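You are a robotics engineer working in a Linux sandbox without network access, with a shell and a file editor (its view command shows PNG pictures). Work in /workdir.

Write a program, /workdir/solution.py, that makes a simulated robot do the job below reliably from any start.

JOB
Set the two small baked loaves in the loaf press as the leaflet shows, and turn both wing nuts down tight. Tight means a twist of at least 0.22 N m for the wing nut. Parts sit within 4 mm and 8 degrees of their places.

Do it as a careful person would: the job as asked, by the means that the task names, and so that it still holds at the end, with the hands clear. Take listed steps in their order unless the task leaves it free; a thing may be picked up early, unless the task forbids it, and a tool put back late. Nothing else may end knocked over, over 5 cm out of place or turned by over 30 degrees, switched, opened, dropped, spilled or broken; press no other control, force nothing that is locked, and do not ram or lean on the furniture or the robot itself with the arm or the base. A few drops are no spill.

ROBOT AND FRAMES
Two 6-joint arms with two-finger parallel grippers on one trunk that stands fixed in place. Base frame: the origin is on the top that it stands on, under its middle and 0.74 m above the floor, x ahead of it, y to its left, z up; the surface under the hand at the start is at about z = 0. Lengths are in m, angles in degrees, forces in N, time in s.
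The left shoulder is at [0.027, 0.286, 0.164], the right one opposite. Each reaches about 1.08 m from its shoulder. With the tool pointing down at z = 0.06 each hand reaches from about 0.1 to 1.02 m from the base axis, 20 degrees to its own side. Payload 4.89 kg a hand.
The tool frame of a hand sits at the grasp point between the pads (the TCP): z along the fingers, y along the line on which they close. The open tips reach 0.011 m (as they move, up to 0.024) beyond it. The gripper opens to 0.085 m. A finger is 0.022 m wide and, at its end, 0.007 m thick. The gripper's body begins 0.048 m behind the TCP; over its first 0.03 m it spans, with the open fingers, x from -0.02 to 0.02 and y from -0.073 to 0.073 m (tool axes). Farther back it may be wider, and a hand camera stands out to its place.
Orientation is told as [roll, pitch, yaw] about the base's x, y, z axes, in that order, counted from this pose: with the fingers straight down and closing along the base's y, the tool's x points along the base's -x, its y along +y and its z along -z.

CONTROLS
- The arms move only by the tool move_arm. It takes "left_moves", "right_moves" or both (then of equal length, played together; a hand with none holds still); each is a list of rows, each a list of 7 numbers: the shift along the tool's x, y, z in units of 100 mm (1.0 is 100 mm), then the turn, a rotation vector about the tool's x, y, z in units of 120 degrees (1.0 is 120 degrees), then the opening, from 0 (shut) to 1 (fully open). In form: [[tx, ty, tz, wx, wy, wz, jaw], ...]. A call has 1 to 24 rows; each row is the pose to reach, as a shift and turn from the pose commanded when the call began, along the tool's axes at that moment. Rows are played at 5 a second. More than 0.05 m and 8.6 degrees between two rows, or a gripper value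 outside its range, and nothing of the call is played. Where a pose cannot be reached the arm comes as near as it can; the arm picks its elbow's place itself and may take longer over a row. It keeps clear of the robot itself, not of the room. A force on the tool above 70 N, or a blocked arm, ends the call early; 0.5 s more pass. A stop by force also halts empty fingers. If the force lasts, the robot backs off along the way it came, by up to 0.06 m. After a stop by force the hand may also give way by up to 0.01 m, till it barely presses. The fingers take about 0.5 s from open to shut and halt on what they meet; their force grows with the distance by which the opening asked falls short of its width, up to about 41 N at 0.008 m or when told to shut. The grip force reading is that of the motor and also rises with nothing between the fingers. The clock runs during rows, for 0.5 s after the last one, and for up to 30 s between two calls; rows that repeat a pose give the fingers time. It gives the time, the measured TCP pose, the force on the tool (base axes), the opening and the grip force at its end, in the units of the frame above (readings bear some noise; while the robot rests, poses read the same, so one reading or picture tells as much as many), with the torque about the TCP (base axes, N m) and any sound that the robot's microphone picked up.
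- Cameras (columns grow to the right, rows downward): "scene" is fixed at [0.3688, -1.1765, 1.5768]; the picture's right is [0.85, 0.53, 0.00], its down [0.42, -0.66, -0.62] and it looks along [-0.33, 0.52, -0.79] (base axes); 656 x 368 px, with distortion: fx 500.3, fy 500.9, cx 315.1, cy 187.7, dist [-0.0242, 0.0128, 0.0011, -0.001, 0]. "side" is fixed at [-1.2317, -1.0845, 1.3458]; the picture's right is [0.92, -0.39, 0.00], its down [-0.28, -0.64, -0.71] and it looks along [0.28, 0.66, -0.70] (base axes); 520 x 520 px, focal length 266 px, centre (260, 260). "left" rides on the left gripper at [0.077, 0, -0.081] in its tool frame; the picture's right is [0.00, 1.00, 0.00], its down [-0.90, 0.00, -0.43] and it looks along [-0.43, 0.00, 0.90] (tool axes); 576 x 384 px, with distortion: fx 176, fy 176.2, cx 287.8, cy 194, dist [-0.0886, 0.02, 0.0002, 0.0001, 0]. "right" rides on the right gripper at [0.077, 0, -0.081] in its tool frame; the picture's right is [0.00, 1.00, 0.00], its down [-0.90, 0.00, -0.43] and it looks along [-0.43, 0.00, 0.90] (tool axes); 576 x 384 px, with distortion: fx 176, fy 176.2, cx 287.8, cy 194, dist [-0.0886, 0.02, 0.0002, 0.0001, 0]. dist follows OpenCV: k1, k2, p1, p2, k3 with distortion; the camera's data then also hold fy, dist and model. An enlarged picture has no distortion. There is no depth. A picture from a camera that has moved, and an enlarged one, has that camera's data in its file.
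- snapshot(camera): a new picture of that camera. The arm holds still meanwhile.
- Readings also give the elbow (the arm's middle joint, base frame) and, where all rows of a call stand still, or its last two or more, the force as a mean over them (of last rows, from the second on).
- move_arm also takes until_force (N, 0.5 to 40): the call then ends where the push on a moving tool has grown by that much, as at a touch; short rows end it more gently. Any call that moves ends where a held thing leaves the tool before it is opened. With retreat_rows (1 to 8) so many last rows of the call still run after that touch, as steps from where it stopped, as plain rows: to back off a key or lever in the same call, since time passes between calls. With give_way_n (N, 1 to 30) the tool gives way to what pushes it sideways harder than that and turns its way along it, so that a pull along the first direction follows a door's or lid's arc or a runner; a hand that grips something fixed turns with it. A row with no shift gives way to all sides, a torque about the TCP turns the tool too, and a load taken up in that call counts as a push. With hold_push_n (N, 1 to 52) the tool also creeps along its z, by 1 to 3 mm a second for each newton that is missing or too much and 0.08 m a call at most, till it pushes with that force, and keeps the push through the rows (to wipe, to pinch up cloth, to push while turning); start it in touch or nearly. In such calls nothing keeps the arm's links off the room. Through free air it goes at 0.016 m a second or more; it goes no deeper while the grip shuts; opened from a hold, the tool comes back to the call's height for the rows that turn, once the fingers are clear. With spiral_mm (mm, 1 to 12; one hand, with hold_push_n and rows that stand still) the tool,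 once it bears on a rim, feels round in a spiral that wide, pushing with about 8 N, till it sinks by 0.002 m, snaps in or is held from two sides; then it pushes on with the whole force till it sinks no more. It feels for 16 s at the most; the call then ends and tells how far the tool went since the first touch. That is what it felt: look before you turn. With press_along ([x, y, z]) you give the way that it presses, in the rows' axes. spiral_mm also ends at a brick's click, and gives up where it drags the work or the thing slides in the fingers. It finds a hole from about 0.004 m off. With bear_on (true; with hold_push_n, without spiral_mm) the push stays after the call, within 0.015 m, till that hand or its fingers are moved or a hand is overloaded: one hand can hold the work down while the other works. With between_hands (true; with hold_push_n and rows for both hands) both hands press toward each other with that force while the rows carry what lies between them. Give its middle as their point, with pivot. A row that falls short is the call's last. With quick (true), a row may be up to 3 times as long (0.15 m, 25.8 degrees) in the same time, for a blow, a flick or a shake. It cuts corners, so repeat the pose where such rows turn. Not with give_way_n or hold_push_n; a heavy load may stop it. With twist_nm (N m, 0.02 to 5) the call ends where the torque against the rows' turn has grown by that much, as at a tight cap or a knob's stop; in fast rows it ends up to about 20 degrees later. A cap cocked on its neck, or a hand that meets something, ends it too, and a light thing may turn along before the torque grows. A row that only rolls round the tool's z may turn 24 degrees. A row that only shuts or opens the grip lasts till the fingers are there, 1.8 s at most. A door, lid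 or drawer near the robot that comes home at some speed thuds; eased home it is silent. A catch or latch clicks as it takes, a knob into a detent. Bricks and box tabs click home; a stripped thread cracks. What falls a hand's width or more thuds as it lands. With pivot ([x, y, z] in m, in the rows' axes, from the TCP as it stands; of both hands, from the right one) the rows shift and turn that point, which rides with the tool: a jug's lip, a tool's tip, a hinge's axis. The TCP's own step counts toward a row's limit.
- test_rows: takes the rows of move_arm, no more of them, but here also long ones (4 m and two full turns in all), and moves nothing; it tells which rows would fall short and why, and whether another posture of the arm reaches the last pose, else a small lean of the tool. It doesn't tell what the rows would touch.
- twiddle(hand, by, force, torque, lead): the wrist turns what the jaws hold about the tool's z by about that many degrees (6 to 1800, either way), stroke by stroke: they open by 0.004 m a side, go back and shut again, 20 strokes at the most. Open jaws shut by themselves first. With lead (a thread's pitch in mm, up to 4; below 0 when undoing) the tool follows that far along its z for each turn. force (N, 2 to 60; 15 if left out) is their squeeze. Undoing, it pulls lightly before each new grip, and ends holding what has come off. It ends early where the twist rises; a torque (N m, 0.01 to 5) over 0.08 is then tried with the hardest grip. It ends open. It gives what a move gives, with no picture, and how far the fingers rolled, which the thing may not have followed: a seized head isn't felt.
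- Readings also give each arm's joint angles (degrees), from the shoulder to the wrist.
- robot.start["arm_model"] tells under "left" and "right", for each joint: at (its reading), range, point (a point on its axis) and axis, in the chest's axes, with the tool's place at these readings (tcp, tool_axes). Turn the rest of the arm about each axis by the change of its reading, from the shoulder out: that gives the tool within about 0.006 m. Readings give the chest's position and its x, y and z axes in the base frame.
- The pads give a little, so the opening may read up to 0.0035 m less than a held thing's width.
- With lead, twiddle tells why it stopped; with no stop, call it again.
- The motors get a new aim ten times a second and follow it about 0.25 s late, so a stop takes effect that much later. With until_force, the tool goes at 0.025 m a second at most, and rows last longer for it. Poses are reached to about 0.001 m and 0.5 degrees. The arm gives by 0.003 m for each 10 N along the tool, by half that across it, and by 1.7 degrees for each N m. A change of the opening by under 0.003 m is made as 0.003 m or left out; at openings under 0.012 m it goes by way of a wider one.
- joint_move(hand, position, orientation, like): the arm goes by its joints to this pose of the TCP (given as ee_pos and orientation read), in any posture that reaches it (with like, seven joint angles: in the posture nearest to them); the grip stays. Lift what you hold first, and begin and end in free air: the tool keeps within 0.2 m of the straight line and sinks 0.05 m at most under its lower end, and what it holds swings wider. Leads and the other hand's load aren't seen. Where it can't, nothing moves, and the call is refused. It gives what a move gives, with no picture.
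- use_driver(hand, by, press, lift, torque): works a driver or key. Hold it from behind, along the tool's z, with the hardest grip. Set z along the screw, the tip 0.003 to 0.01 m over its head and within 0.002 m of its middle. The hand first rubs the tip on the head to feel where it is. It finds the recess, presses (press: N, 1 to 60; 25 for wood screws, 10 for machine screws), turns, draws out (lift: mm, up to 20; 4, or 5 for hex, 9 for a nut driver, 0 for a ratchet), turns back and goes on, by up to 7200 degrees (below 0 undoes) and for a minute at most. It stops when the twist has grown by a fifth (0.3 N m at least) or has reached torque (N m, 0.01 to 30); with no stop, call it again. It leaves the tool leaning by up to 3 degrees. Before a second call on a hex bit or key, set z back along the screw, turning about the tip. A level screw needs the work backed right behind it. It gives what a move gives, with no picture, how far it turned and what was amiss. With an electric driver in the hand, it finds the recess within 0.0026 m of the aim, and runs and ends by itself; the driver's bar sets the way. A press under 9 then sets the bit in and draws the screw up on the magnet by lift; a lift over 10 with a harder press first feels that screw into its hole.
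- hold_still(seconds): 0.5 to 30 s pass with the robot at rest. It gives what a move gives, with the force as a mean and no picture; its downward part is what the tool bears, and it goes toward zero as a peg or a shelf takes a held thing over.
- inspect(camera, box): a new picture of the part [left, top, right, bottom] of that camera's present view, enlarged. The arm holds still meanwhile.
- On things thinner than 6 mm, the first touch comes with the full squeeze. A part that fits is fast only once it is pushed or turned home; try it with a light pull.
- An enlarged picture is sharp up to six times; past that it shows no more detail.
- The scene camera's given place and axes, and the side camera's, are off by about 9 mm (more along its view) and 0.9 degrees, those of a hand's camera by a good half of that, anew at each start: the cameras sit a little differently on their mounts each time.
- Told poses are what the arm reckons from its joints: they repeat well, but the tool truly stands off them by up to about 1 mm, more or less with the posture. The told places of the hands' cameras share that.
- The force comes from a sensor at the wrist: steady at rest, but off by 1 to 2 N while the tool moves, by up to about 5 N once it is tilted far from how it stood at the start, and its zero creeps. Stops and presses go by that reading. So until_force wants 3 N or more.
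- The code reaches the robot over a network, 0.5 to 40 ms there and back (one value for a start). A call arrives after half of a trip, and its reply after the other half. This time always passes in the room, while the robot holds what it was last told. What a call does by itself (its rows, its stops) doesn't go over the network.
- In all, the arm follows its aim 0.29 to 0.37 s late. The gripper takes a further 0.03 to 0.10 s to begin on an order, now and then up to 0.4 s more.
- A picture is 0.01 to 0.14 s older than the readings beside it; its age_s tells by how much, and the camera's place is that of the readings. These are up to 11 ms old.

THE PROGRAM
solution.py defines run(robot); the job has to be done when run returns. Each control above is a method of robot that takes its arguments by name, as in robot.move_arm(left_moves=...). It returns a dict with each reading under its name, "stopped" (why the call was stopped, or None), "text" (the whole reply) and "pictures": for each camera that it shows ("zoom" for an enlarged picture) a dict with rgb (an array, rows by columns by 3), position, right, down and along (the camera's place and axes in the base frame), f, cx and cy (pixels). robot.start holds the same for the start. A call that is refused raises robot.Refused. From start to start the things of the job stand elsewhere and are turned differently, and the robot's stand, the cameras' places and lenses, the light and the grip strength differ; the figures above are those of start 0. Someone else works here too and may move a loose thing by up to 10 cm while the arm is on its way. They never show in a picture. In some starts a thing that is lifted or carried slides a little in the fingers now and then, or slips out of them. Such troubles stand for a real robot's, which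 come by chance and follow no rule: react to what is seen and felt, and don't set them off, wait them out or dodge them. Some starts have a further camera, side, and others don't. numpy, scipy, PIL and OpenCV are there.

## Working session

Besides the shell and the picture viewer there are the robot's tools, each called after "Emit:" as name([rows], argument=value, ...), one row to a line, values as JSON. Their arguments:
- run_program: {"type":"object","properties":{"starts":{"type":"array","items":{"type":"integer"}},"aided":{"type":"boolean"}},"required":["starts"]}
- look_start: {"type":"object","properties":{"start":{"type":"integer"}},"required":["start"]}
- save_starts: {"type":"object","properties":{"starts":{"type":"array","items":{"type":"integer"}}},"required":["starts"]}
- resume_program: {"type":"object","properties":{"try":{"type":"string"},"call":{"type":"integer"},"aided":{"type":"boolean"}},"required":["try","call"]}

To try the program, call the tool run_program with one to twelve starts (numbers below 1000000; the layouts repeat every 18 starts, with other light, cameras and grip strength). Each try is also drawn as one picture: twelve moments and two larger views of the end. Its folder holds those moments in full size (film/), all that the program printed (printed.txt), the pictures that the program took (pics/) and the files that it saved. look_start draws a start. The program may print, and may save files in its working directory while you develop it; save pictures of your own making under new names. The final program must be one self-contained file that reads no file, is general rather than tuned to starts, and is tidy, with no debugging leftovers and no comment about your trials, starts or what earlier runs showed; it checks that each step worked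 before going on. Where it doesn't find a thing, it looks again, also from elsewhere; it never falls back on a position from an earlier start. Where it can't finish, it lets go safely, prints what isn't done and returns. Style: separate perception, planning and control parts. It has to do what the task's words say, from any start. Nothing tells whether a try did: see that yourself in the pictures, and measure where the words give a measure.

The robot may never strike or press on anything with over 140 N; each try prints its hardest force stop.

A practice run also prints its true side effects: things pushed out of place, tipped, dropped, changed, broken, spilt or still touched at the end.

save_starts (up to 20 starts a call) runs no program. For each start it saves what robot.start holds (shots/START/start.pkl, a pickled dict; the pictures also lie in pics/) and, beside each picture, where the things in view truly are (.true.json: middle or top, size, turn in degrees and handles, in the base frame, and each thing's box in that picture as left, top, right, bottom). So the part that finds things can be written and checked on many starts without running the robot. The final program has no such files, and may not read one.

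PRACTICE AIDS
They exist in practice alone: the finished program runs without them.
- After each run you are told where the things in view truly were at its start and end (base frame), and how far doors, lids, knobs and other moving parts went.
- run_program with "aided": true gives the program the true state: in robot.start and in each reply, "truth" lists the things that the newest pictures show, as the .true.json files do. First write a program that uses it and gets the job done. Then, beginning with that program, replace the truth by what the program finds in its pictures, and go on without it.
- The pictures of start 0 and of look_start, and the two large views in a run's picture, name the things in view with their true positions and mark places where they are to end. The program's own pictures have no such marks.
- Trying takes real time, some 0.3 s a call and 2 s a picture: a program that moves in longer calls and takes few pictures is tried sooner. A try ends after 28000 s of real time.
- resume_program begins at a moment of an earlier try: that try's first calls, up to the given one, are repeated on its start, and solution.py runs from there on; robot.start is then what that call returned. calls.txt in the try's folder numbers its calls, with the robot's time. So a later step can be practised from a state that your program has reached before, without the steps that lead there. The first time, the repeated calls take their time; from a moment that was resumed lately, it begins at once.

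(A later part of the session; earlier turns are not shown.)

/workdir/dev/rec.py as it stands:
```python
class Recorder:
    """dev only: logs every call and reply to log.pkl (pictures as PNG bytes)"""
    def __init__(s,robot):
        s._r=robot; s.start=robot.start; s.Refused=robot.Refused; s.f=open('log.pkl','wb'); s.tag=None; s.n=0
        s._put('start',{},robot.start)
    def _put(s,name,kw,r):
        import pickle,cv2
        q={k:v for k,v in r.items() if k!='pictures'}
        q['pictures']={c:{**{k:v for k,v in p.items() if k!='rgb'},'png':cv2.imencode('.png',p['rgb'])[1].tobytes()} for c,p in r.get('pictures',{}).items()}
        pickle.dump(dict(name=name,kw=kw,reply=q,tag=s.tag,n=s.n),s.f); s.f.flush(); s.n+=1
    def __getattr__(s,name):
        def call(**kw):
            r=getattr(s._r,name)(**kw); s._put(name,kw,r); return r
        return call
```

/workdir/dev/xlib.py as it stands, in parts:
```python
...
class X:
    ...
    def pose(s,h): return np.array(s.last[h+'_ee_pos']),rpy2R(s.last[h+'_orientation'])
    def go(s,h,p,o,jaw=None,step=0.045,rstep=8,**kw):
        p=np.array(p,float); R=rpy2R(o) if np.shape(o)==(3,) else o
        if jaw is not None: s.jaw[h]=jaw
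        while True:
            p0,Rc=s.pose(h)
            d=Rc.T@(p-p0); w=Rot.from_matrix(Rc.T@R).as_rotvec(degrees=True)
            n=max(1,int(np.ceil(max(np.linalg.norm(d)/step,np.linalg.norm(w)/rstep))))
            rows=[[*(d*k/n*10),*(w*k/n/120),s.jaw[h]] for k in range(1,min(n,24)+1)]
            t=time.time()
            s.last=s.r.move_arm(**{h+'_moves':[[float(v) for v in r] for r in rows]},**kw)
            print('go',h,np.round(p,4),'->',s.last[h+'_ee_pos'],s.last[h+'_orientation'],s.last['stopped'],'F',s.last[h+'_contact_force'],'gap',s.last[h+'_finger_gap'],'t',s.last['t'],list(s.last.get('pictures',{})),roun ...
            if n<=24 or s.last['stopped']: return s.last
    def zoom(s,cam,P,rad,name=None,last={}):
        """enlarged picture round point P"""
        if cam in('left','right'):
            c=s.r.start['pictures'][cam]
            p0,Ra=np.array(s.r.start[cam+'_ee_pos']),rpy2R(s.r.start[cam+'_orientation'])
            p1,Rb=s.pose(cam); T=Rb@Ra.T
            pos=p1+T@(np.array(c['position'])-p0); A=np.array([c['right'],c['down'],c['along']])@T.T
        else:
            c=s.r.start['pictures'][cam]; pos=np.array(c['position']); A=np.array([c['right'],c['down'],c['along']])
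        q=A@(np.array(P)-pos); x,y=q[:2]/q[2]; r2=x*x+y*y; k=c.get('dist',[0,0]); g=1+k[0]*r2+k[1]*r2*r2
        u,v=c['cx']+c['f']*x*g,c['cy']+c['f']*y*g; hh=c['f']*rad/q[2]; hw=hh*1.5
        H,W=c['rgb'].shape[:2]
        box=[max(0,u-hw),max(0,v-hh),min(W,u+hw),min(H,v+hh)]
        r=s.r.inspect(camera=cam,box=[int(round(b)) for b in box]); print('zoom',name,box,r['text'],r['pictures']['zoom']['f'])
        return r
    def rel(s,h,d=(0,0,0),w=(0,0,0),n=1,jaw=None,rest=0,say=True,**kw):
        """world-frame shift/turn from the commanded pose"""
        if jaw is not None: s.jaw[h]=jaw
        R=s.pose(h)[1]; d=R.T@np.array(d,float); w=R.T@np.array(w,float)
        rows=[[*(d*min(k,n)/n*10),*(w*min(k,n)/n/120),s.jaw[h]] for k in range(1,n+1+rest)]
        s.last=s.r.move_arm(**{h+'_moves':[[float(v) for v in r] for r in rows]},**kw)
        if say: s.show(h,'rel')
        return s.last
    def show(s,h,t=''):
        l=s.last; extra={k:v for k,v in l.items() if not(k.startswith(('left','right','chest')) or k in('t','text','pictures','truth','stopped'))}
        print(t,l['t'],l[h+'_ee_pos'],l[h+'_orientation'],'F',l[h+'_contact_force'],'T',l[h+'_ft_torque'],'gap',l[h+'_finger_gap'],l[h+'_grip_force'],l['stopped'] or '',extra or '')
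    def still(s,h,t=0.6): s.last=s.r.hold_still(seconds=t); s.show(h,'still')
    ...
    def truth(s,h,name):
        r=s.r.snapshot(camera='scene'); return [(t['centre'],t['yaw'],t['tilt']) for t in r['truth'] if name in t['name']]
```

View /tmp/a.png

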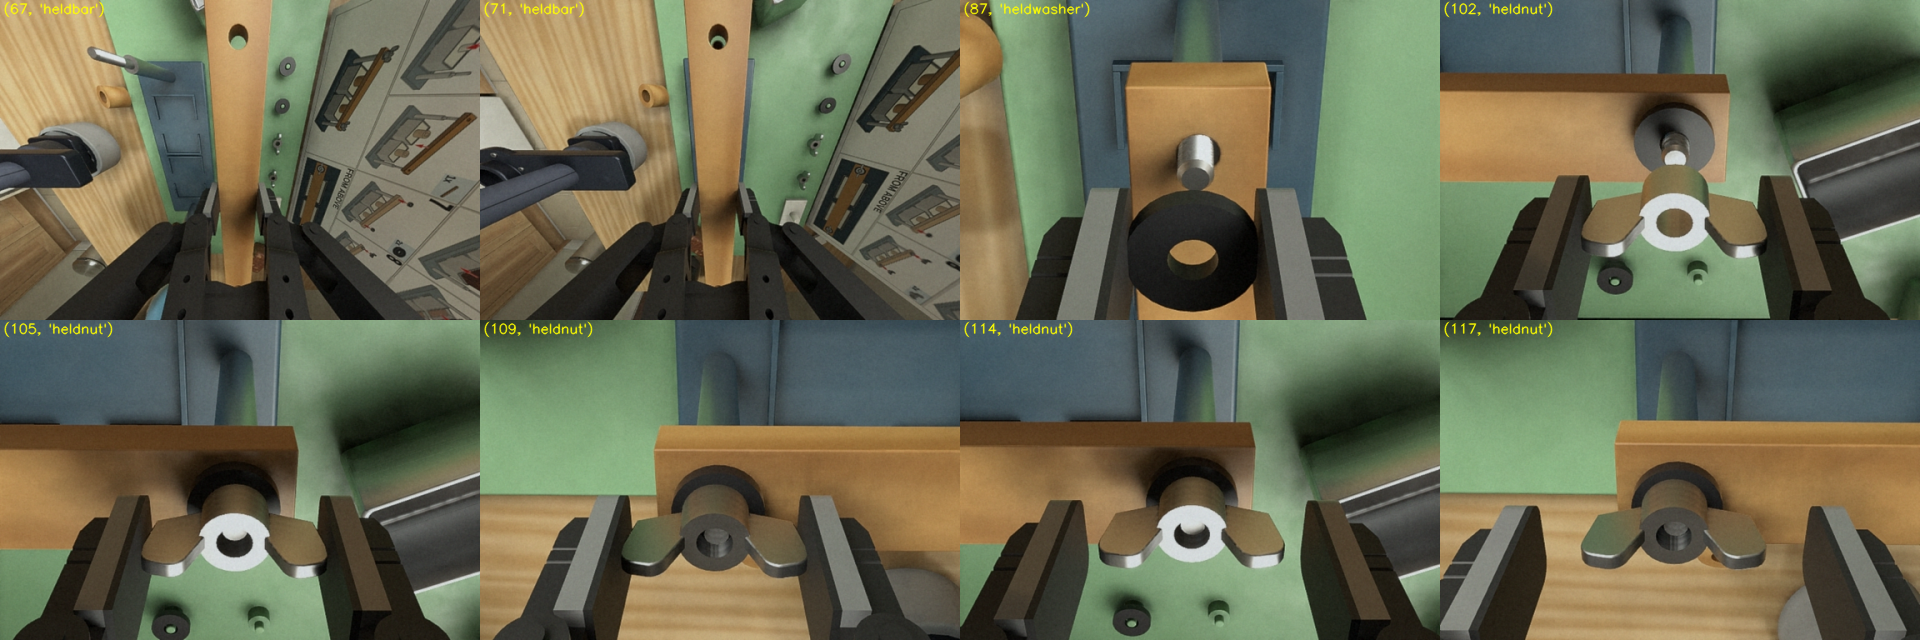

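```bash
cd /workdir
python3 - <<'E'
p='/workdir/dev/xlib.py'; s=open(p).read()
s=s.replace("k.startswith(('left','right','chest'))","k.startswith(('left','right','chest','head','stopped'))").replace("l['stopped'] or ''","(l['stopped'] or '')[:110]").replace("if name in t['name']]","if name in t['name'] and 'leaflet' not in t['name']]")
s=s.replace("            print('go',h","            if s.last['stopped']: print('go',h").replace("; print('zoom',name,box,r['text'],r['pictures']['zoom']['f'])","")
open(p,'w').write(s)
E
cat > dev/e5.py <<'E'
def run(robot):
    robot=Recorder(robot); x=X(robot)
    x.go('right',[0.35,-0.5,0.33],[0,0,0])
    h='left'
    x.go(h,[0.33,0.1,0.25],[0,0,0])
    x.go(h,[0.297,0.015,0.10],[0,0,-90],jaw=0.6); x.go(h,[0.297,0.015,0.038],[0,0,-90]); x.still(h)
    x.rel(h,jaw=0); x.go(h,[0.297,0.015,0.19],[0,0,-90])
    x.go(h,[0.195,0.015,0.185],[0,0,-90]); x.go(h,[0.195,0.015,0.18],[0,0,-90]); x.still(h)
    x.rel(h,[0,0,-0.025],n=5,until_force=6)
    for d in ([1,0],[-2,0],[1,1],[0,-2],[0,1]):
        x.rel(h,[d[0]*.001,d[1]*.001,0],say=False); x.rel(h,[0,0,-0.022],n=8,until_force=6)
        z=x.pose(h)[0][2]; x.rel(h,[0,0,0.155-z],n=2,say=False)
    x.rel(h,[0,0,-0.022],n=8,until_force=6)
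    x.rel(h,n=3,hold_push_n=10,spiral_mm=2); print(x.last['text'][:400].split('left_ee')[0],x.last['text'].split('chest axes')[1]); print(x.truth(h,'bar'),x.truth(h,'base'))
    x.rel(h,jaw=0.55); x.rel(h,[0,0,0.08],n=3); print(x.truth(h,'bar'))
    # washer
    x.go(h,[0.37,0.135,0.2],[0,0,-90],jaw=0.45); x.go(h,[0.37,0.135,0.07],[0,0,-90]); x.go(h,[0.37,0.135,0.040],[0,0,-90])
    x.rel(h,jaw=0); x.go(h,[0.37,0.135,0.2],[0,0,-90]); x.go(h,[0.195,0.12,0.2],[0,0,-90]);x.go(h,[0.195,0.12,0.19],[0,0,-90])
    x.rel(h,[0,0,-0.045],n=10,until_force=5)
    x.rel(h,jaw=0.45); x.rel(h,[0,0,0.06],n=3); print(x.truth(h,'washer'))
    # nut by the wing tips
    x.go(h,[0.37,0.015,0.2],[0,0,0],jaw=0.62); x.go(h,[0.37,0.015,0.07],[0,0,0]); x.go(h,[0.37,0.015,0.040],[0,0,0])
    x.rel(h,jaw=0); x.go(h,[0.37,0.015,0.2],[0,0,0]); x.go(h,[0.195,0.12,0.2],[0,0,0]);x.go(h,[0.195,0.12,0.19],[0,0,0]); x.still(h)
    x.rel(h,[0,0,-0.04],n=16,until_force=5); x.still(h); robot.inspect(camera=h,box=[205,160,370,270]); print(x.truth(h,'nut'))
    for k in range(2):
        x.rel(h,w=[0,0,-90],n=8,hold_push_n=5); print(x.last['text'].split('chest axes')[1])
    x.rel(h,jaw=0.62); x.rel(h,w=[0,0,180],n=8); robot.inspect(camera=h,box=[205,160,370,270]); print(x.truth(h,'nut'))
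    for k in range(8):
        x.rel(h,jaw=0,say=False); x.rel(h,[0,0,-0.000625],w=[0,0,-180],n=12,twist_nm=0.25); st=x.last['stopped']; print(x.truth(h,'nut')[0],x.truth(h,'base'))
        if st: break
        x.rel(h,jaw=0.62,say=False); x.rel(h,w=[0,0,180],n=8,say=False)
    x.still(h); print(x.last['text']); robot.inspect(camera=h,box=[205,160,370,270])
    x.rel(h,jaw=0.62); x.rel(h,[0,0,0.08],n=3); x.go(h,[0.3,0.3,0.3],[0,0,-90]); x.go(h,[0.3,0.4,0.3],[0,0,0])
    # loaf
    h='right'
    x.go(h,[0.35,-0.326,0.15],[0,0,64]); x.go(h,[0.35,-0.326,0.058],[0,0,64]); x.still(h)
    for g in (0.043,0.042,0.040,0.038,0.035,0.030):
        x.rel(h,jaw=0.06/0.085,say=False); x.go(h,[0.35,-0.326,0.058],[0,0,64]); x.rel(h,jaw=g/0.085); x.rel(h,[0,0,0.02],n=3); x.still(h); print(g,x.truth(h,'loaf')[0]); robot.inspect(camera=h,box=[190,130,385,260]); x.go(h,[0.35,-0.326,0.059],[0,0,64])
    x.rel(h,jaw=0.8); x.rel(h,[0,0,0.05],n=3); robot.inspect(camera=h,box=[190,130,385,260]); x.rel(h,[0,0,0.15],n=4)
    # base by one post
    x.go(h,[0.195,-0.13,0.22],[0,0,0],jaw=0.6); x.go(h,[0.195,-0.005,0.22],[0,0,90]); x.go(h,[0.195,-0.005,0.139],[0,0,90]); x.rel(h,jaw=0); x.rel(h,[0,0,0.003],n=2);  x.still(h); print(x.truth(h,'base')); x.rel(h,[0,0,-0.003],n=2); x.rel(h,jaw=0.6);x.rel(h,[0,0,0.1],n=3)
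E
cat dev/xlib.py dev/rec.py dev/e5.py > solution.py
```

```text
(no output)
```

Emit:
run_program(starts=[7], aided=true)

```text
start 7: the program ran to its end; ended at 223 s after 181 calls; force stops 0; side effects: pr loaf0 broken; picture: runs/006_start7/film.png
truly, at the start (base frame, m): press base middle [0.195, -0.005, 0.08], turned -90.0 degrees; press bar middle [0.297, -0.005, 0.019], turned -90.0 degrees; press mould middle [0.406, 0.327, 0.039], turned 90.0 degrees; small baked loaf middle [0.35, -0.326, 0.032], turned 64.0 degrees; pressing plate middle [0.373, -0.16, 0.027], turned -90.0 degrees; wooden spacer middle [0.152, 0.334, 0.027], turned -136.0 degrees; black washer middle [0.37, 0.135, 0.022], turned -90.0 degrees; press mould middle [0.258, 0.228, 0.039], turned -66.0 degrees; small baked loaf middle [0.145, -0.243, 0.032], turned 137.0 degrees; pressing plate middle [0.462, -0.289, 0.021], turned -144.0 degrees; wooden spacer middle [0.093, 0.092, 0.02], turned -85.0 degrees; black washer middle [0.37, 0.08, 0.022], turned -90.0 degrees; wing nut middle [0.37, 0.015, 0.023], turned -90.0 degrees; wing nut middle [0.37, -0.061, 0.023], turned -90.0 degrees; loaf press leaflet middle [0.525, -0.005, 0.133], turned -90.0 degrees; green board middle [0.265, -0.005, 0.013], turned -90.0 degrees
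truly, at the end (base frame, m): press base middle [0.195, -0.004, 0.08], turned -90.0 degrees; press bar middle [0.195, -0.003, 0.119], turned -90.0 degrees; press mould middle [0.406, 0.327, 0.039], turned 90.0 degrees; small baked loaf middle [0.349, -0.328, 0.032], turned 64.0 degrees; pressing plate middle [0.373, -0.16, 0.027], turned -90.0 degrees; wooden spacer middle [0.152, 0.334, 0.027], turned -136.0 degrees; black washer middle [0.195, 0.122, 0.128], turned -90.0 degrees; press mould middle [0.258, 0.228, 0.039], turned -66.0 degrees; small baked loaf middle [0.145, -0.243, 0.032], turned 137.0 degrees; pressing plate middle [0.462, -0.289, 0.021], turned -144.0 degrees; wooden spacer middle [0.093, 0.092, 0.02], turned -85.0 degrees; black washer middle [0.37, 0.08, 0.022], turned -90.0 degrees; wing nut middle [0.196, 0.121, 0.143], turned 88.0 degrees; wing nut middle [0.37, -0.061, 0.023], turned -90.0 degrees; green board middle [0.265, -0.005, 0.013], turned -90.0 degrees; red napkin middle [0.256, 0.485, 0.021], its own corners [[0.215, 0.505, 0.001], [0.241, 0.385, 0.003], [0.231, 0.545, 0.03], [0.266, 0.573, 0.001]], 20% lying open
 F [0.3, 0.1, 2.7] T [-0.01, 0.04, -0.01] gap 0.0417 3.3  
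rel 182.9 [0.35, -0.3262, 0.0777] [0.0, 0.5, 63.7] F [0.2, -0.2, -1.6] T [0.04, 0.03, -0.01] gap 0.0417 2.7  
still 184.1 [0.3499, -0.3262, 0.0776] [0.0, 0.5, 63.7] F [0.1, -0.4, -1.2] T [0.06, 0.02, -0.01] gap 0.0408 1.1  
0.04 ([0.35, -0.326, 0.049], 64.0, 0)
rel 188.1 [0.3503, -0.3254, 0.0591] [0.1, 0.0, 63.9] F [-0.2, -0.6, 3.0] T [0.07, 0.05, 0.0] gap 0.0399 6.1  
rel 189.4 [0.3502, -0.3252, 0.078] [0.2, 0.0, 63.9] F [-0.2, -0.1, -1.8] T [0.03, -0.02, -0.01] gap 0.0396 5.2  
still 190.5 [0.3503, -0.3253, 0.0781] [0.2, 0.0, 63.9] F [-0.3, -0.3, -1.7] T [0.03, -0.04, -0.02] gap 0.0396 5.2  
0.038 ([0.35, -0.326, 0.051], 64.0, 0)
rel 195.2 [0.3505, -0.3263, 0.0594] [-0.1, -0.2, 63.9] F [-0.4, -0.2, 3.9] T [0.03, 0.06, 0.01] gap 0.0372 7.9  
rel 196.6 [0.35, -0.3262, 0.0776] [-0.1, -0.2, 63.9] F [-0.3, -0.2, -1.7] T [0.04, -0.03, -0.02] gap 0.0367 6.5  
still 197.7 [0.3502, -0.3262, 0.0777] [-0.1, -0.2, 63.9] F [-0.1, -0.3, -1.6] T [0.05, 0.0, -0.02] gap 0.0367 6.7  
0.035 ([0.35, -0.327, 0.05], 64.0, 0)
rel 201.7 [0.3505, -0.3257, 0.0588] [0.3, -0.3, 64.0] F [0.5, -0.3, 3.5] T [0.04, 0.01, -0.01] gap 0.0332 9.7  
rel 203.0 [0.3499, -0.3257, 0.0776] [0.3, -0.2, 64.0] F [0.0, -0.1, -1.3] T [0.0, -0.01, -0.02] gap 0.0332 9.0  
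still 204.1 [0.3502, -0.3257, 0.0779] [0.3, -0.2, 64.0] F [-0.1, -0.2, -1.5] T [0.02, -0.01, -0.03] gap 0.0332 9.0  
0.03 ([0.35, -0.327, 0.051], 64.0, 0)
rel 206.2 [0.3493, -0.3263, 0.0594] [-0.3, 0.1, 64.0] F [0.0, -0.4, 0.3] T [0.06, 0.02, -0.01] gap 0.068 0.1  
rel 207.4 [0.3494, -0.3263, 0.1091] [-0.4, 0.1, 64.0] F [0.0, -0.2, 0.3] T [0.02, 0.01, -0.03] gap 0.068 0.1  
rel 209.0 [0.3502, -0.3262, 0.259] [-0.4, 0.0, 64.0] F [-0.3, -0.2, 0.3] T [0.03, -0.03, -0.03] gap 0.068 0.1  
rel 217.5 [0.1949, -0.0053, 0.1394] [0.0, -0.1, 90.1] F [0.0, 0.0, 0.8] T [0.1, -0.02, 0.01] gap 0.032 28.2  
rel 218.6 [0.195, -0.0054, 0.1417] [0.0, 0.1, 90.1] F [-0.2, 0.3, -1.3] T [-0.16, -0.02, -0.01] gap 0.032 28.6  
still 219.7 [0.195, -0.0054, 0.1419] [0.0, 0.2, 90.1] F [-0.1, 0.0, -1.4] T [-0.15, -0.01, -0.02] gap 0.032 28.6  
[([0.195, -0.004, 0.08], -90.0, 0)]
rel 220.8 [0.1951, -0.0046, 0.1397] [0.0, -0.1, 90.1] F [-0.2, -0.8, 0.5] T [0.17, -0.01, 0.0] gap 0.032 29.0  
rel 221.9 [0.1951, -0.0046, 0.1397] [0.0, -0.1, 90.1] F [0.1, -0.2, 0.5] T [0.05, 0.02, 0.0] gap 0.0512 0.0  
rel 223.2 [0.1951, -0.0045, 0.239] [0.0, -0.1, 90.1] F [0.0, -0.2, 0.3] T [0.03, 0.0, -0.03] gap 0.0512 0.0
```

```bash
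cd /workdir && cat runs/006_start7/printed.txt | cut -c1-260 | head -120; ls; ls src dev runs
```

```text
still 9.0 [0.2968, 0.0149, 0.0385] [-0.2, -0.1, -89.9] F [0.3, -0.5, 0.7] T [0.06, 0.06, 0.0] gap 0.0512 0.1  
rel 10.8 [0.2968, 0.015, 0.0386] [-0.1, -0.1, -89.9] F [-0.1, 0.0, 0.5] T [-0.07, 0.01, 0.0] gap 0.032 28.4  
still 15.6 [0.1951, 0.0146, 0.1799] [0.0, 0.0, -90.2] F [-0.2, 0.0, -0.3] T [-0.01, -0.01, 0.02] gap 0.032 28.6  
rel 17.3 [0.1952, 0.0146, 0.1549] [0.0, 0.0, -90.2] F [-0.5, 0.1, -0.1] T [0.01, -0.08, 0.03] gap 0.032 28.2  
rel 19.7 [0.1957, 0.0144, 0.1489] [0.0, -0.2, -90.1] F [-0.4, 0.0, 1.6] T [0.18, 0.0, -0.1] gap 0.032 28.8 stopped in row 5 (left hand): the force on the tool changed by as much as was asked; the commanded pose now li 
rel 23.2 [0.1943, 0.0139, 0.1492] [0.0, -0.2, -90.0] F [-0.3, 0.2, 0.3] T [-0.05, -0.04, 0.0] gap 0.032 28.5 stopped in row 5 (left hand): the force on the tool changed by as much as was asked; the commanded pose now li 
rel 27.5 [0.1951, 0.0152, 0.1385] [-0.1, -0.2, -90.0] F [0.0, -0.2, 0.0] T [-0.02, -0.03, 0.01] gap 0.032 28.8 stopped in row 8 (left hand): the force on the tool changed by as much as was asked; the commanded pose now li 
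rel 30.6 [0.195, 0.0139, 0.1531] [0.0, -0.1, -90.1] F [-0.2, 0.6, -0.9] T [0.04, -0.02, 0.0] gap 0.032 28.5 stopped in row 3 (left hand): the force on the tool changed by as much as was asked; the commanded pose now li 
rel 34.2 [0.1953, 0.0138, 0.149] [0.0, -0.2, -90.0] F [-0.2, 0.1, 0.7] T [-0.07, -0.02, 0.02] gap 0.032 28.5 stopped in row 5 (left hand): the force on the tool changed by as much as was asked; the commanded pose now li 
rel 36.8 [0.1953, 0.014, 0.149] [0.0, -0.2, -90.0] F [-0.2, 0.2, 0.7] T [-0.07, -0.02, 0.01] gap 0.032 28.4 stopped in row 5 (left hand): the force on the tool changed by as much as was asked; the commanded pose now li 
rel 40.8 [0.1957, 0.0149, 0.1385] [-0.1, 0.1, -90.0] F [0.1, -0.9, 2.1] T [0.11, -0.01, -0.01] gap 0.032 28.6 stopped in row 3 (left hand): it sank and bears again, or is held from two sides; the commanded pose is now th {'the left tool went since the first to
t: 40.8
 : [[1.0, 0.0, 0.0], [0.0, 1.0, 0.0], [0.0, 0.0, 1.0]]
head pan, tilt: [-2.0, 65.5]
stopped in row 3 (left hand): it sank and bears again, or is held from two sides; the commanded pose is now the measured one
[([0.196, -0.005, 0.119], -90.0, 0)] [([0.195, -0.005, 0.08], -90.0, 0)]
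rel 42.0 [0.1956, 0.0149, 0.1384] [-0.1, 0.1, -90.0] F [0.2, -0.4, 0.7] T [0.05, 0.01, 0.02] gap 0.0473 0.1  
rel 43.3 [0.1954, 0.0152, 0.2185] [-0.1, 0.1, -90.0] F [0.3, -0.2, -0.1] T [0.02, 0.03, -0.01] gap 0.0473 0.1  
[([0.196, -0.005, 0.119], -90.0, 0)]
rel 48.5 [0.3705, 0.1348, 0.0392] [0.1, 0.0, -90.0] F [-0.1, -0.2, 1.1] T [0.02, -0.04, 0.01] gap 0.024 28.4  
rel 55.1 [0.1949, 0.1195, 0.1504] [0.1, -0.1, -90.0] F [0.5, -0.5, 1.7] T [-0.01, 0.01, 0.02] gap 0.024 28.6 stopped in row 10 (left hand): the force on the tool changed by as much as was asked; the commanded pose now l 
rel 56.2 [0.1949, 0.1196, 0.1502] [-0.3, 0.0, -90.0] F [-0.2, -0.2, 0.7] T [0.0, -0.04, 0.01] gap 0.0388 0.0  
rel 57.5 [0.1948, 0.1196, 0.2104] [-0.2, -0.1, -90.0] F [0.2, 0.0, -0.4] T [-0.01, 0.02, -0.02] gap 0.0388 0.0  
[([0.195, 0.12, 0.128], -90.0, 0), ([0.37, 0.08, 0.022], -90.0, 0)]
rel 64.7 [0.3698, 0.0149, 0.0398] [-0.1, -0.2, 0.2] F [0.2, -0.1, 0.1] T [0.02, 0.01, 0.01] gap 0.042 29.4  
still 69.9 [0.1951, 0.1205, 0.1906] [-0.2, 0.2, 0.1] F [0.3, -0.3, 0.2] T [0.03, 0.02, 0.03] gap 0.042 28.6  
rel 72.8 [0.1952, 0.1206, 0.1652] [-0.2, 0.0, 0.1] F [-0.3, -0.1, 0.9] T [0.06, -0.13, 0.02] gap 0.042 28.5 stopped in row 12 (left hand): the force on the tool changed by as much as was asked; the commanded pose now l 
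still 73.9 [0.1952, 0.1206, 0.1652] [-0.2, 0.1, 0.1] F [-0.1, -0.3, 0.6] T [0.05, -0.12, 0.02] gap 0.042 28.7  
[([0.195, 0.121, 0.148], -90.0, 0), ([0.37, -0.061, 0.023], -90.0, 0)]
rel 76.3 [0.195, 0.1204, 0.1649] [0.0, 0.1, -89.8] F [-0.7, 0.9, 6.3] T [0.04, 0.03, 0.05] gap 0.042 29.4  
: [[1.0, 0.0, 0.0], [0.0, 1.0, 0.0], [0.0, 0.0, 1.0]]
head pan, tilt: [-2.0, 65.5]
rel 78.6 [0.1946, 0.1204, 0.1644] [0.0, 0.0, 180.0] F [-0.2, 0.9, 3.4] T [-0.01, 0.01, 0.06] gap 0.042 29.2  
: [[1.0, 0.0, 0.0], [0.0, 1.0, 0.0], [0.0, 0.0, 1.0]]
head pan, tilt: [-2.0, 65.5]
rel 79.7 [0.1945, 0.1203, 0.1635] [0.0, 0.0, 179.9] F [0.0, -0.3, 0.5] T [0.04, 0.01, 0.03] gap 0.0529 0.3  
rel 82.0 [0.1945, 0.1204, 0.1633] [0.3, 0.1, 0.1] F [0.0, -0.3, 0.3] T [0.06, -0.01, 0.01] gap 0.0529 0.0  
[([0.195, 0.121, 0.148], 90.0, 0), ([0.37, -0.061, 0.023], -90.0, 0)]
rel 87.3 [0.1948, 0.1205, 0.1627] [0.4, 0.4, -180.0] F [-0.1, 0.0, 0.6] T [0.0, -0.04, 0.06] gap 0.042 29.1  
([0.195, 0.121, 0.147], -90.0, 0) [([0.195, -0.004, 0.08], -90.0, 0)]
rel 95.8 [0.1944, 0.1206, 0.1618] [0.9, 0.4, -179.7] F [0.1, 0.0, 0.5] T [-0.01, 0.02, 0.05] gap 0.042 28.6  
([0.195, 0.121, 0.146], 90.0, 0) [([0.195, -0.004, 0.08], -90.0, 0)]
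rel 104.1 [0.1946, 0.121, 0.1611] [1.4, 0.8, -180.0] F [-0.4, -0.3, 0.2] T [0.1, -0.02, 0.03] gap 0.042 28.5  
([0.195, 0.121, 0.146], -90.0, 0) [([0.195, -0.004, 0.08], -90.0, 0)]
rel 112.4 [0.1949, 0.1208, 0.1607] [1.5, 0.9, 179.8] F [0.4, 4.2, 1.0] T [-0.04, 0.01, 0.05] gap 0.042 28.8  
([0.195, 0.121, 0.145], 89.0, 0) [([0.195, -0.004, 0.08], -90.0, 0)]
rel 121.2 [0.1947, 0.121, 0.1603] [1.8, 1.2, -179.9] F [-3.4, 3.5, 1.9] T [0.02, 0.12, 0.04] gap 0.042 28.5  
([0.195, 0.121, 0.145], -91.0, 0) [([0.195, -0.004, 0.08], -90.0, 0)]
rel 129.9 [0.1949, 0.1211, 0.1598] [1.8, 1.4, -179.9] F [0.4, 3.5, 0.8] T [0.03, 0.01, 0.02] gap 0.042 28.8  
([0.195, 0.121, 0.144], 89.0, 0) [([0.195, -0.004, 0.08], -90.0, 0)]
rel 138.7 [0.1953, 0.121, 0.1595] [2.1, 1.9, -179.9] F [-0.3, 3.5, 0.7] T [-0.03, 0.0, 0.03] gap 0.042 29.1  
([0.195, 0.121, 0.143], -91.0, 0) [([0.195, -0.004, 0.08], -90.0, 0)]
rel 147.0 [0.1948, 0.1212, 0.1586] [2.2, 2.0, 180.0] F [0.1, 4.1, 0.6] T [0.02, 0.02, 0.03] gap 0.042 28.9  
([0.196, 0.121, 0.143], 88.0, 0) [([0.195, -0.004, 0.08], -90.0, 0)]
still 152.1 [0.1946, 0.1206, 0.1585] [2.3, 2.2, 0.2] F [0.2, 0.0, 0.3] T [0.01, 0.03, -0.01] gap 0.0529 0.0  
t: 152.1
left_ee_pos: [0.1946, 0.1206, 0.1585]
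left_orientation: [2.3, 2.2, 0.2]
left_contact_force: [0.2, 0.0, 0.3]
left_mean force: [0.43, 0.03, 0.2]
left_ft_torque: [0.01, 0.03, -0.01]
left_finger_gap: 0.0529
left_grip_force: 0.0
left_joint angles: [41.9, -20.0, 0.0, 133.7, 110.6, 90.2, 42.1]
left_elbow: [-0.0531, 0.512, 0.5633]
right_ee_pos: [0.3497, -0.5001, 0.3299]
right_orientation: [0.2, 0.0, 0.0]
right_contact_force: [0.3, -0.1, 0.1]
right_mean force: [0.23, -0.15, 0.15]
right_ft_torque: [0.03, 0.05, -0.02]
right_finger_gap: 0.0852
right_grip_force: 0.0
right_joint angles: [-42.1, -31.2, 0.0, 114.7, 83.3, 89.9, -42.0]
right_elbow: [-0.0991, -0.267, 0.528]
chest position: [0.0001, 0.0002, 0.164]
chest axes: [[1.0, 0.0, 0.0], [0.0, 1.0, 0.0], [0.0, 0.0, 1.0]]
head pan, tilt: [-2.0, 65.5]
rel 153.1 [0.1946, 0.1206, 0.1585] [2.3, 2.2, 0.2] F [0.4, 0.0, 0.2] T [0.0, 0.05, -0.01] gap 0.0529 0.1  
rel 154.3 [0.1947, 0.1205, 0.2383] [2.2, 2.1, 0.2] F [0.6, -0.3, -0.4] T [0.04, 0.06, 0.0] gap 0.0529 0.1  
still 165.7 [0.3495, -0.3261, 0.0581] [-0.2, -0.1, 64.3] F [-0.2, -0.1, 0.5] T [0.02, -0.02, -0.01] gap 0.0852 0.0  
rel 168.7 [0.3501, -0.3258, 0.0584] [0.2, 0.0, 63.9] F [0.2, -0.1, 1.8] T [0.03, 0.01, -0.01] gap 0.044 1.7  
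rel 170.0 [0.3498, -0.3259, 0.0774] [0.2, 0.0, 63.9] F [-0.2, -0.1, -1.7] T [0.01, -0.03, -0.02] gap 0.0435 1.7  
still 171.2 [0.35, -0.3259, 0.0774] [0.2, 0.0, 63.9] F [-0.2, -0.2, -1.8] T [0.03, -0.02, -0.03] gap 0.0435 1.8  
0.043 ([0.35, -0.326, 0.051], 64.0, 0)
rel 175.2 [0.3501, -0.326, 0.0584] [-0.1, -0.1, 63.9] F [-0.6, 0.0, 2.5] T [0.04, 0.04, -0.03] gap 0.0428 3.1  
rel 176.5 [0.3498, -0.326, 0.0776] [-0.1, -0.1, 63.9] F [0.1, 0.0, -1.7] T [0.01, 0.01, -0.02] gap 0.0423 2.3  
still 177.6 [0.35, -0.326, 0.0776] [-0.1, -0.1, 63.9] F [0.1, 0.0, -1.8] T [0.02, 0.02, -0.02] gap 0.0423 2.1  
0.042 ([0.35, -0.326, 0.051], 64.0, 0)
rel 181.7 [0.3503, -0.3261, 0.0588] [0.0, 0.5, 63.7] F [0.3, 0.1, 2.7] T [-0.01, 0.04, -0.01] gap 0.0417 3.3  
rel 182.9 [0.35, -0.3262, 0.0777] [0.0, 0.5, 63.7] F [0.2, -0.2, -1.6] T [0.04, 0.03, -0.01] gap 0.0417 2.7  
still 184.1 [0.3499, -0.3262, 0.0776] [0.0, 0.5, 63.7] F [0.1, -0.4, -1.2] T [0.06, 0.02, -0.01] gap 0.0408 1.1  
0.04 ([0.35, -0.326, 0.049], 64.0, 0)
rel 188.1 [0.3503, -0.3254, 0.0591] [0.1, 0.0, 63.9] F [-0.2, -0.6, 3.0] T [0.07, 0.05, 0.0] gap 0.0399 6.1  
rel 189.4 [0.3502, -0.3252, 0.078] [0.2, 0.0, 63.9] F [-0.2, -0.1, -1.8] T [0.03, -0.02, -0.01] gap 0.0396 5.2  
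still 190.5 [0.3503, -0.3253, 0.0781] [0.2, 0.0, 63.9] F [-0.3, -0.3, -1.7] T [0.03, -0.04, -0.02] gap 0.0396 5.2  
0.038 ([0.35, -0.326, 0.051], 64.0, 0)
rel 195.2 [0.3505, -0.3263, 0.0594] [-0.1, -0.2, 63.9] F [-0.4, -0.2, 3.9] T [0.03, 0.06, 0.01] gap 0.0372 7.9  
rel 196.6 [0.35, -0.3262, 0.0776] [-0.1, -0.2, 63.9] F [-0.3, -0.2, -1.7] T [0.04, -0.03, -0.02] gap 0.0367 6.5  
still 197.7 [0.3502, -0.3262, 0.0777] [-0.1, -0.2, 63.9] F [-0.1, -0.3, -1.6] T [0.05, 0.0, -0.02] gap 0.0367 6.7  
0.035 ([0.35, -0.327, 0.05], 64.0, 0)
rel 201.7 [0.3505, -0.3257, 0.0588] [0.3, -0.3, 64.0] F [0.5, -0.3, 3.5] T [0.04, 0.01, -0.01] gap 0.0332 9.7  
rel 203.0 [0.3499, -0.3257, 0.0776] [0.3, -0.2, 64.0] F [0.0, -0.1, -1.3] T [0.0, -0.01, -0.02] gap 0.0332 9.0  
still 204.1 [0.3502, -0.3257, 0.0779] [0.3, -0.2, 64.0] F [-0.1, -0.2, -1.5] T [0.02, -0.01, -0.03] gap 0.0332 9.0  
0.03 ([0.35, -0.327, 0.051], 64.0, 0)
rel 206.2 [0.3493, -0.3263, 0.0594] [-0.3, 0.1, 64.0] F [0.0, -0.4, 0.3] T [0.06, 0.02, -0.01] gap 0.068 0.1  
rel 207.4 [0.3494, -0.3263, 0.1091] [-0.4, 0.1, 64.0] F [0.0, -0.2, 0.3] T [0.02, 0.01, -0.03] gap 0.068 0.1  
rel 209.0 [0.3502, -0.3262, 0.259] [-0.4, 0.0, 64.0] F [-0.3, -0.2, 0.3] T [0.03, -0.03, -0.03] gap 0.068 0.1  
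rel 217.5 [0.1949, -0.0053, 0.1394] [0.0, -0.1, 90.1] F [0.0, 0.0, 0.8] T [0.1, -0.02, 0.01] gap 0.032 28.2  
rel 218.6 [0.195, -0.0054, 0.1417] [0.0, 0.1, 90.1] F [-0.2, 0.3, -1.3] T [-0.16, -0.02, -0.01] gap 0.032 28.6  
still 219.7 [0.195, -0.0054, 0.1419] [0.0, 0.2, 90.1] F [-0.1, 0.0, -1.4] T [-0.15, -0.01, -0.02] gap 0.032 28.6  
[([0.195, -0.004, 0.08], -90.0, 0)]
rel 220.8 [0.1951, -0.0046, 0.1397] [0.0, -0.1, 90.1] F [-0.2, -0.8, 0.5] T [0.17, -0.01, 0.0] gap 0.032 29.0  
rel 221.9 [0.1951, -0.0046, 0.1397] [0.0, -0.1, 90.1] F [0.1, -0.2, 0.5] T [0.05, 0.02, 0.0] gap 0.0512 0.0  
rel 223.2 [0.1951, -0.0045, 0.239] [0.0, -0.1, 90.1] F [0.0, -0.2, 0.3] T [0.03, 0.0, -0.03] gap 0.0512 0.0  
dev
lst.py
pics
runs
shots
solution.py
src
start0
dev:
dv.py
e1.py
e2.py
e3.py
e4.py
e5.py
logs.py
mont.py
rec.py
xlib.py

runs:
002_start10
003_start10
004_start7
005_start7
006_start7

src:
a_geometry.py
b_edges.py
c_shapes.py
```

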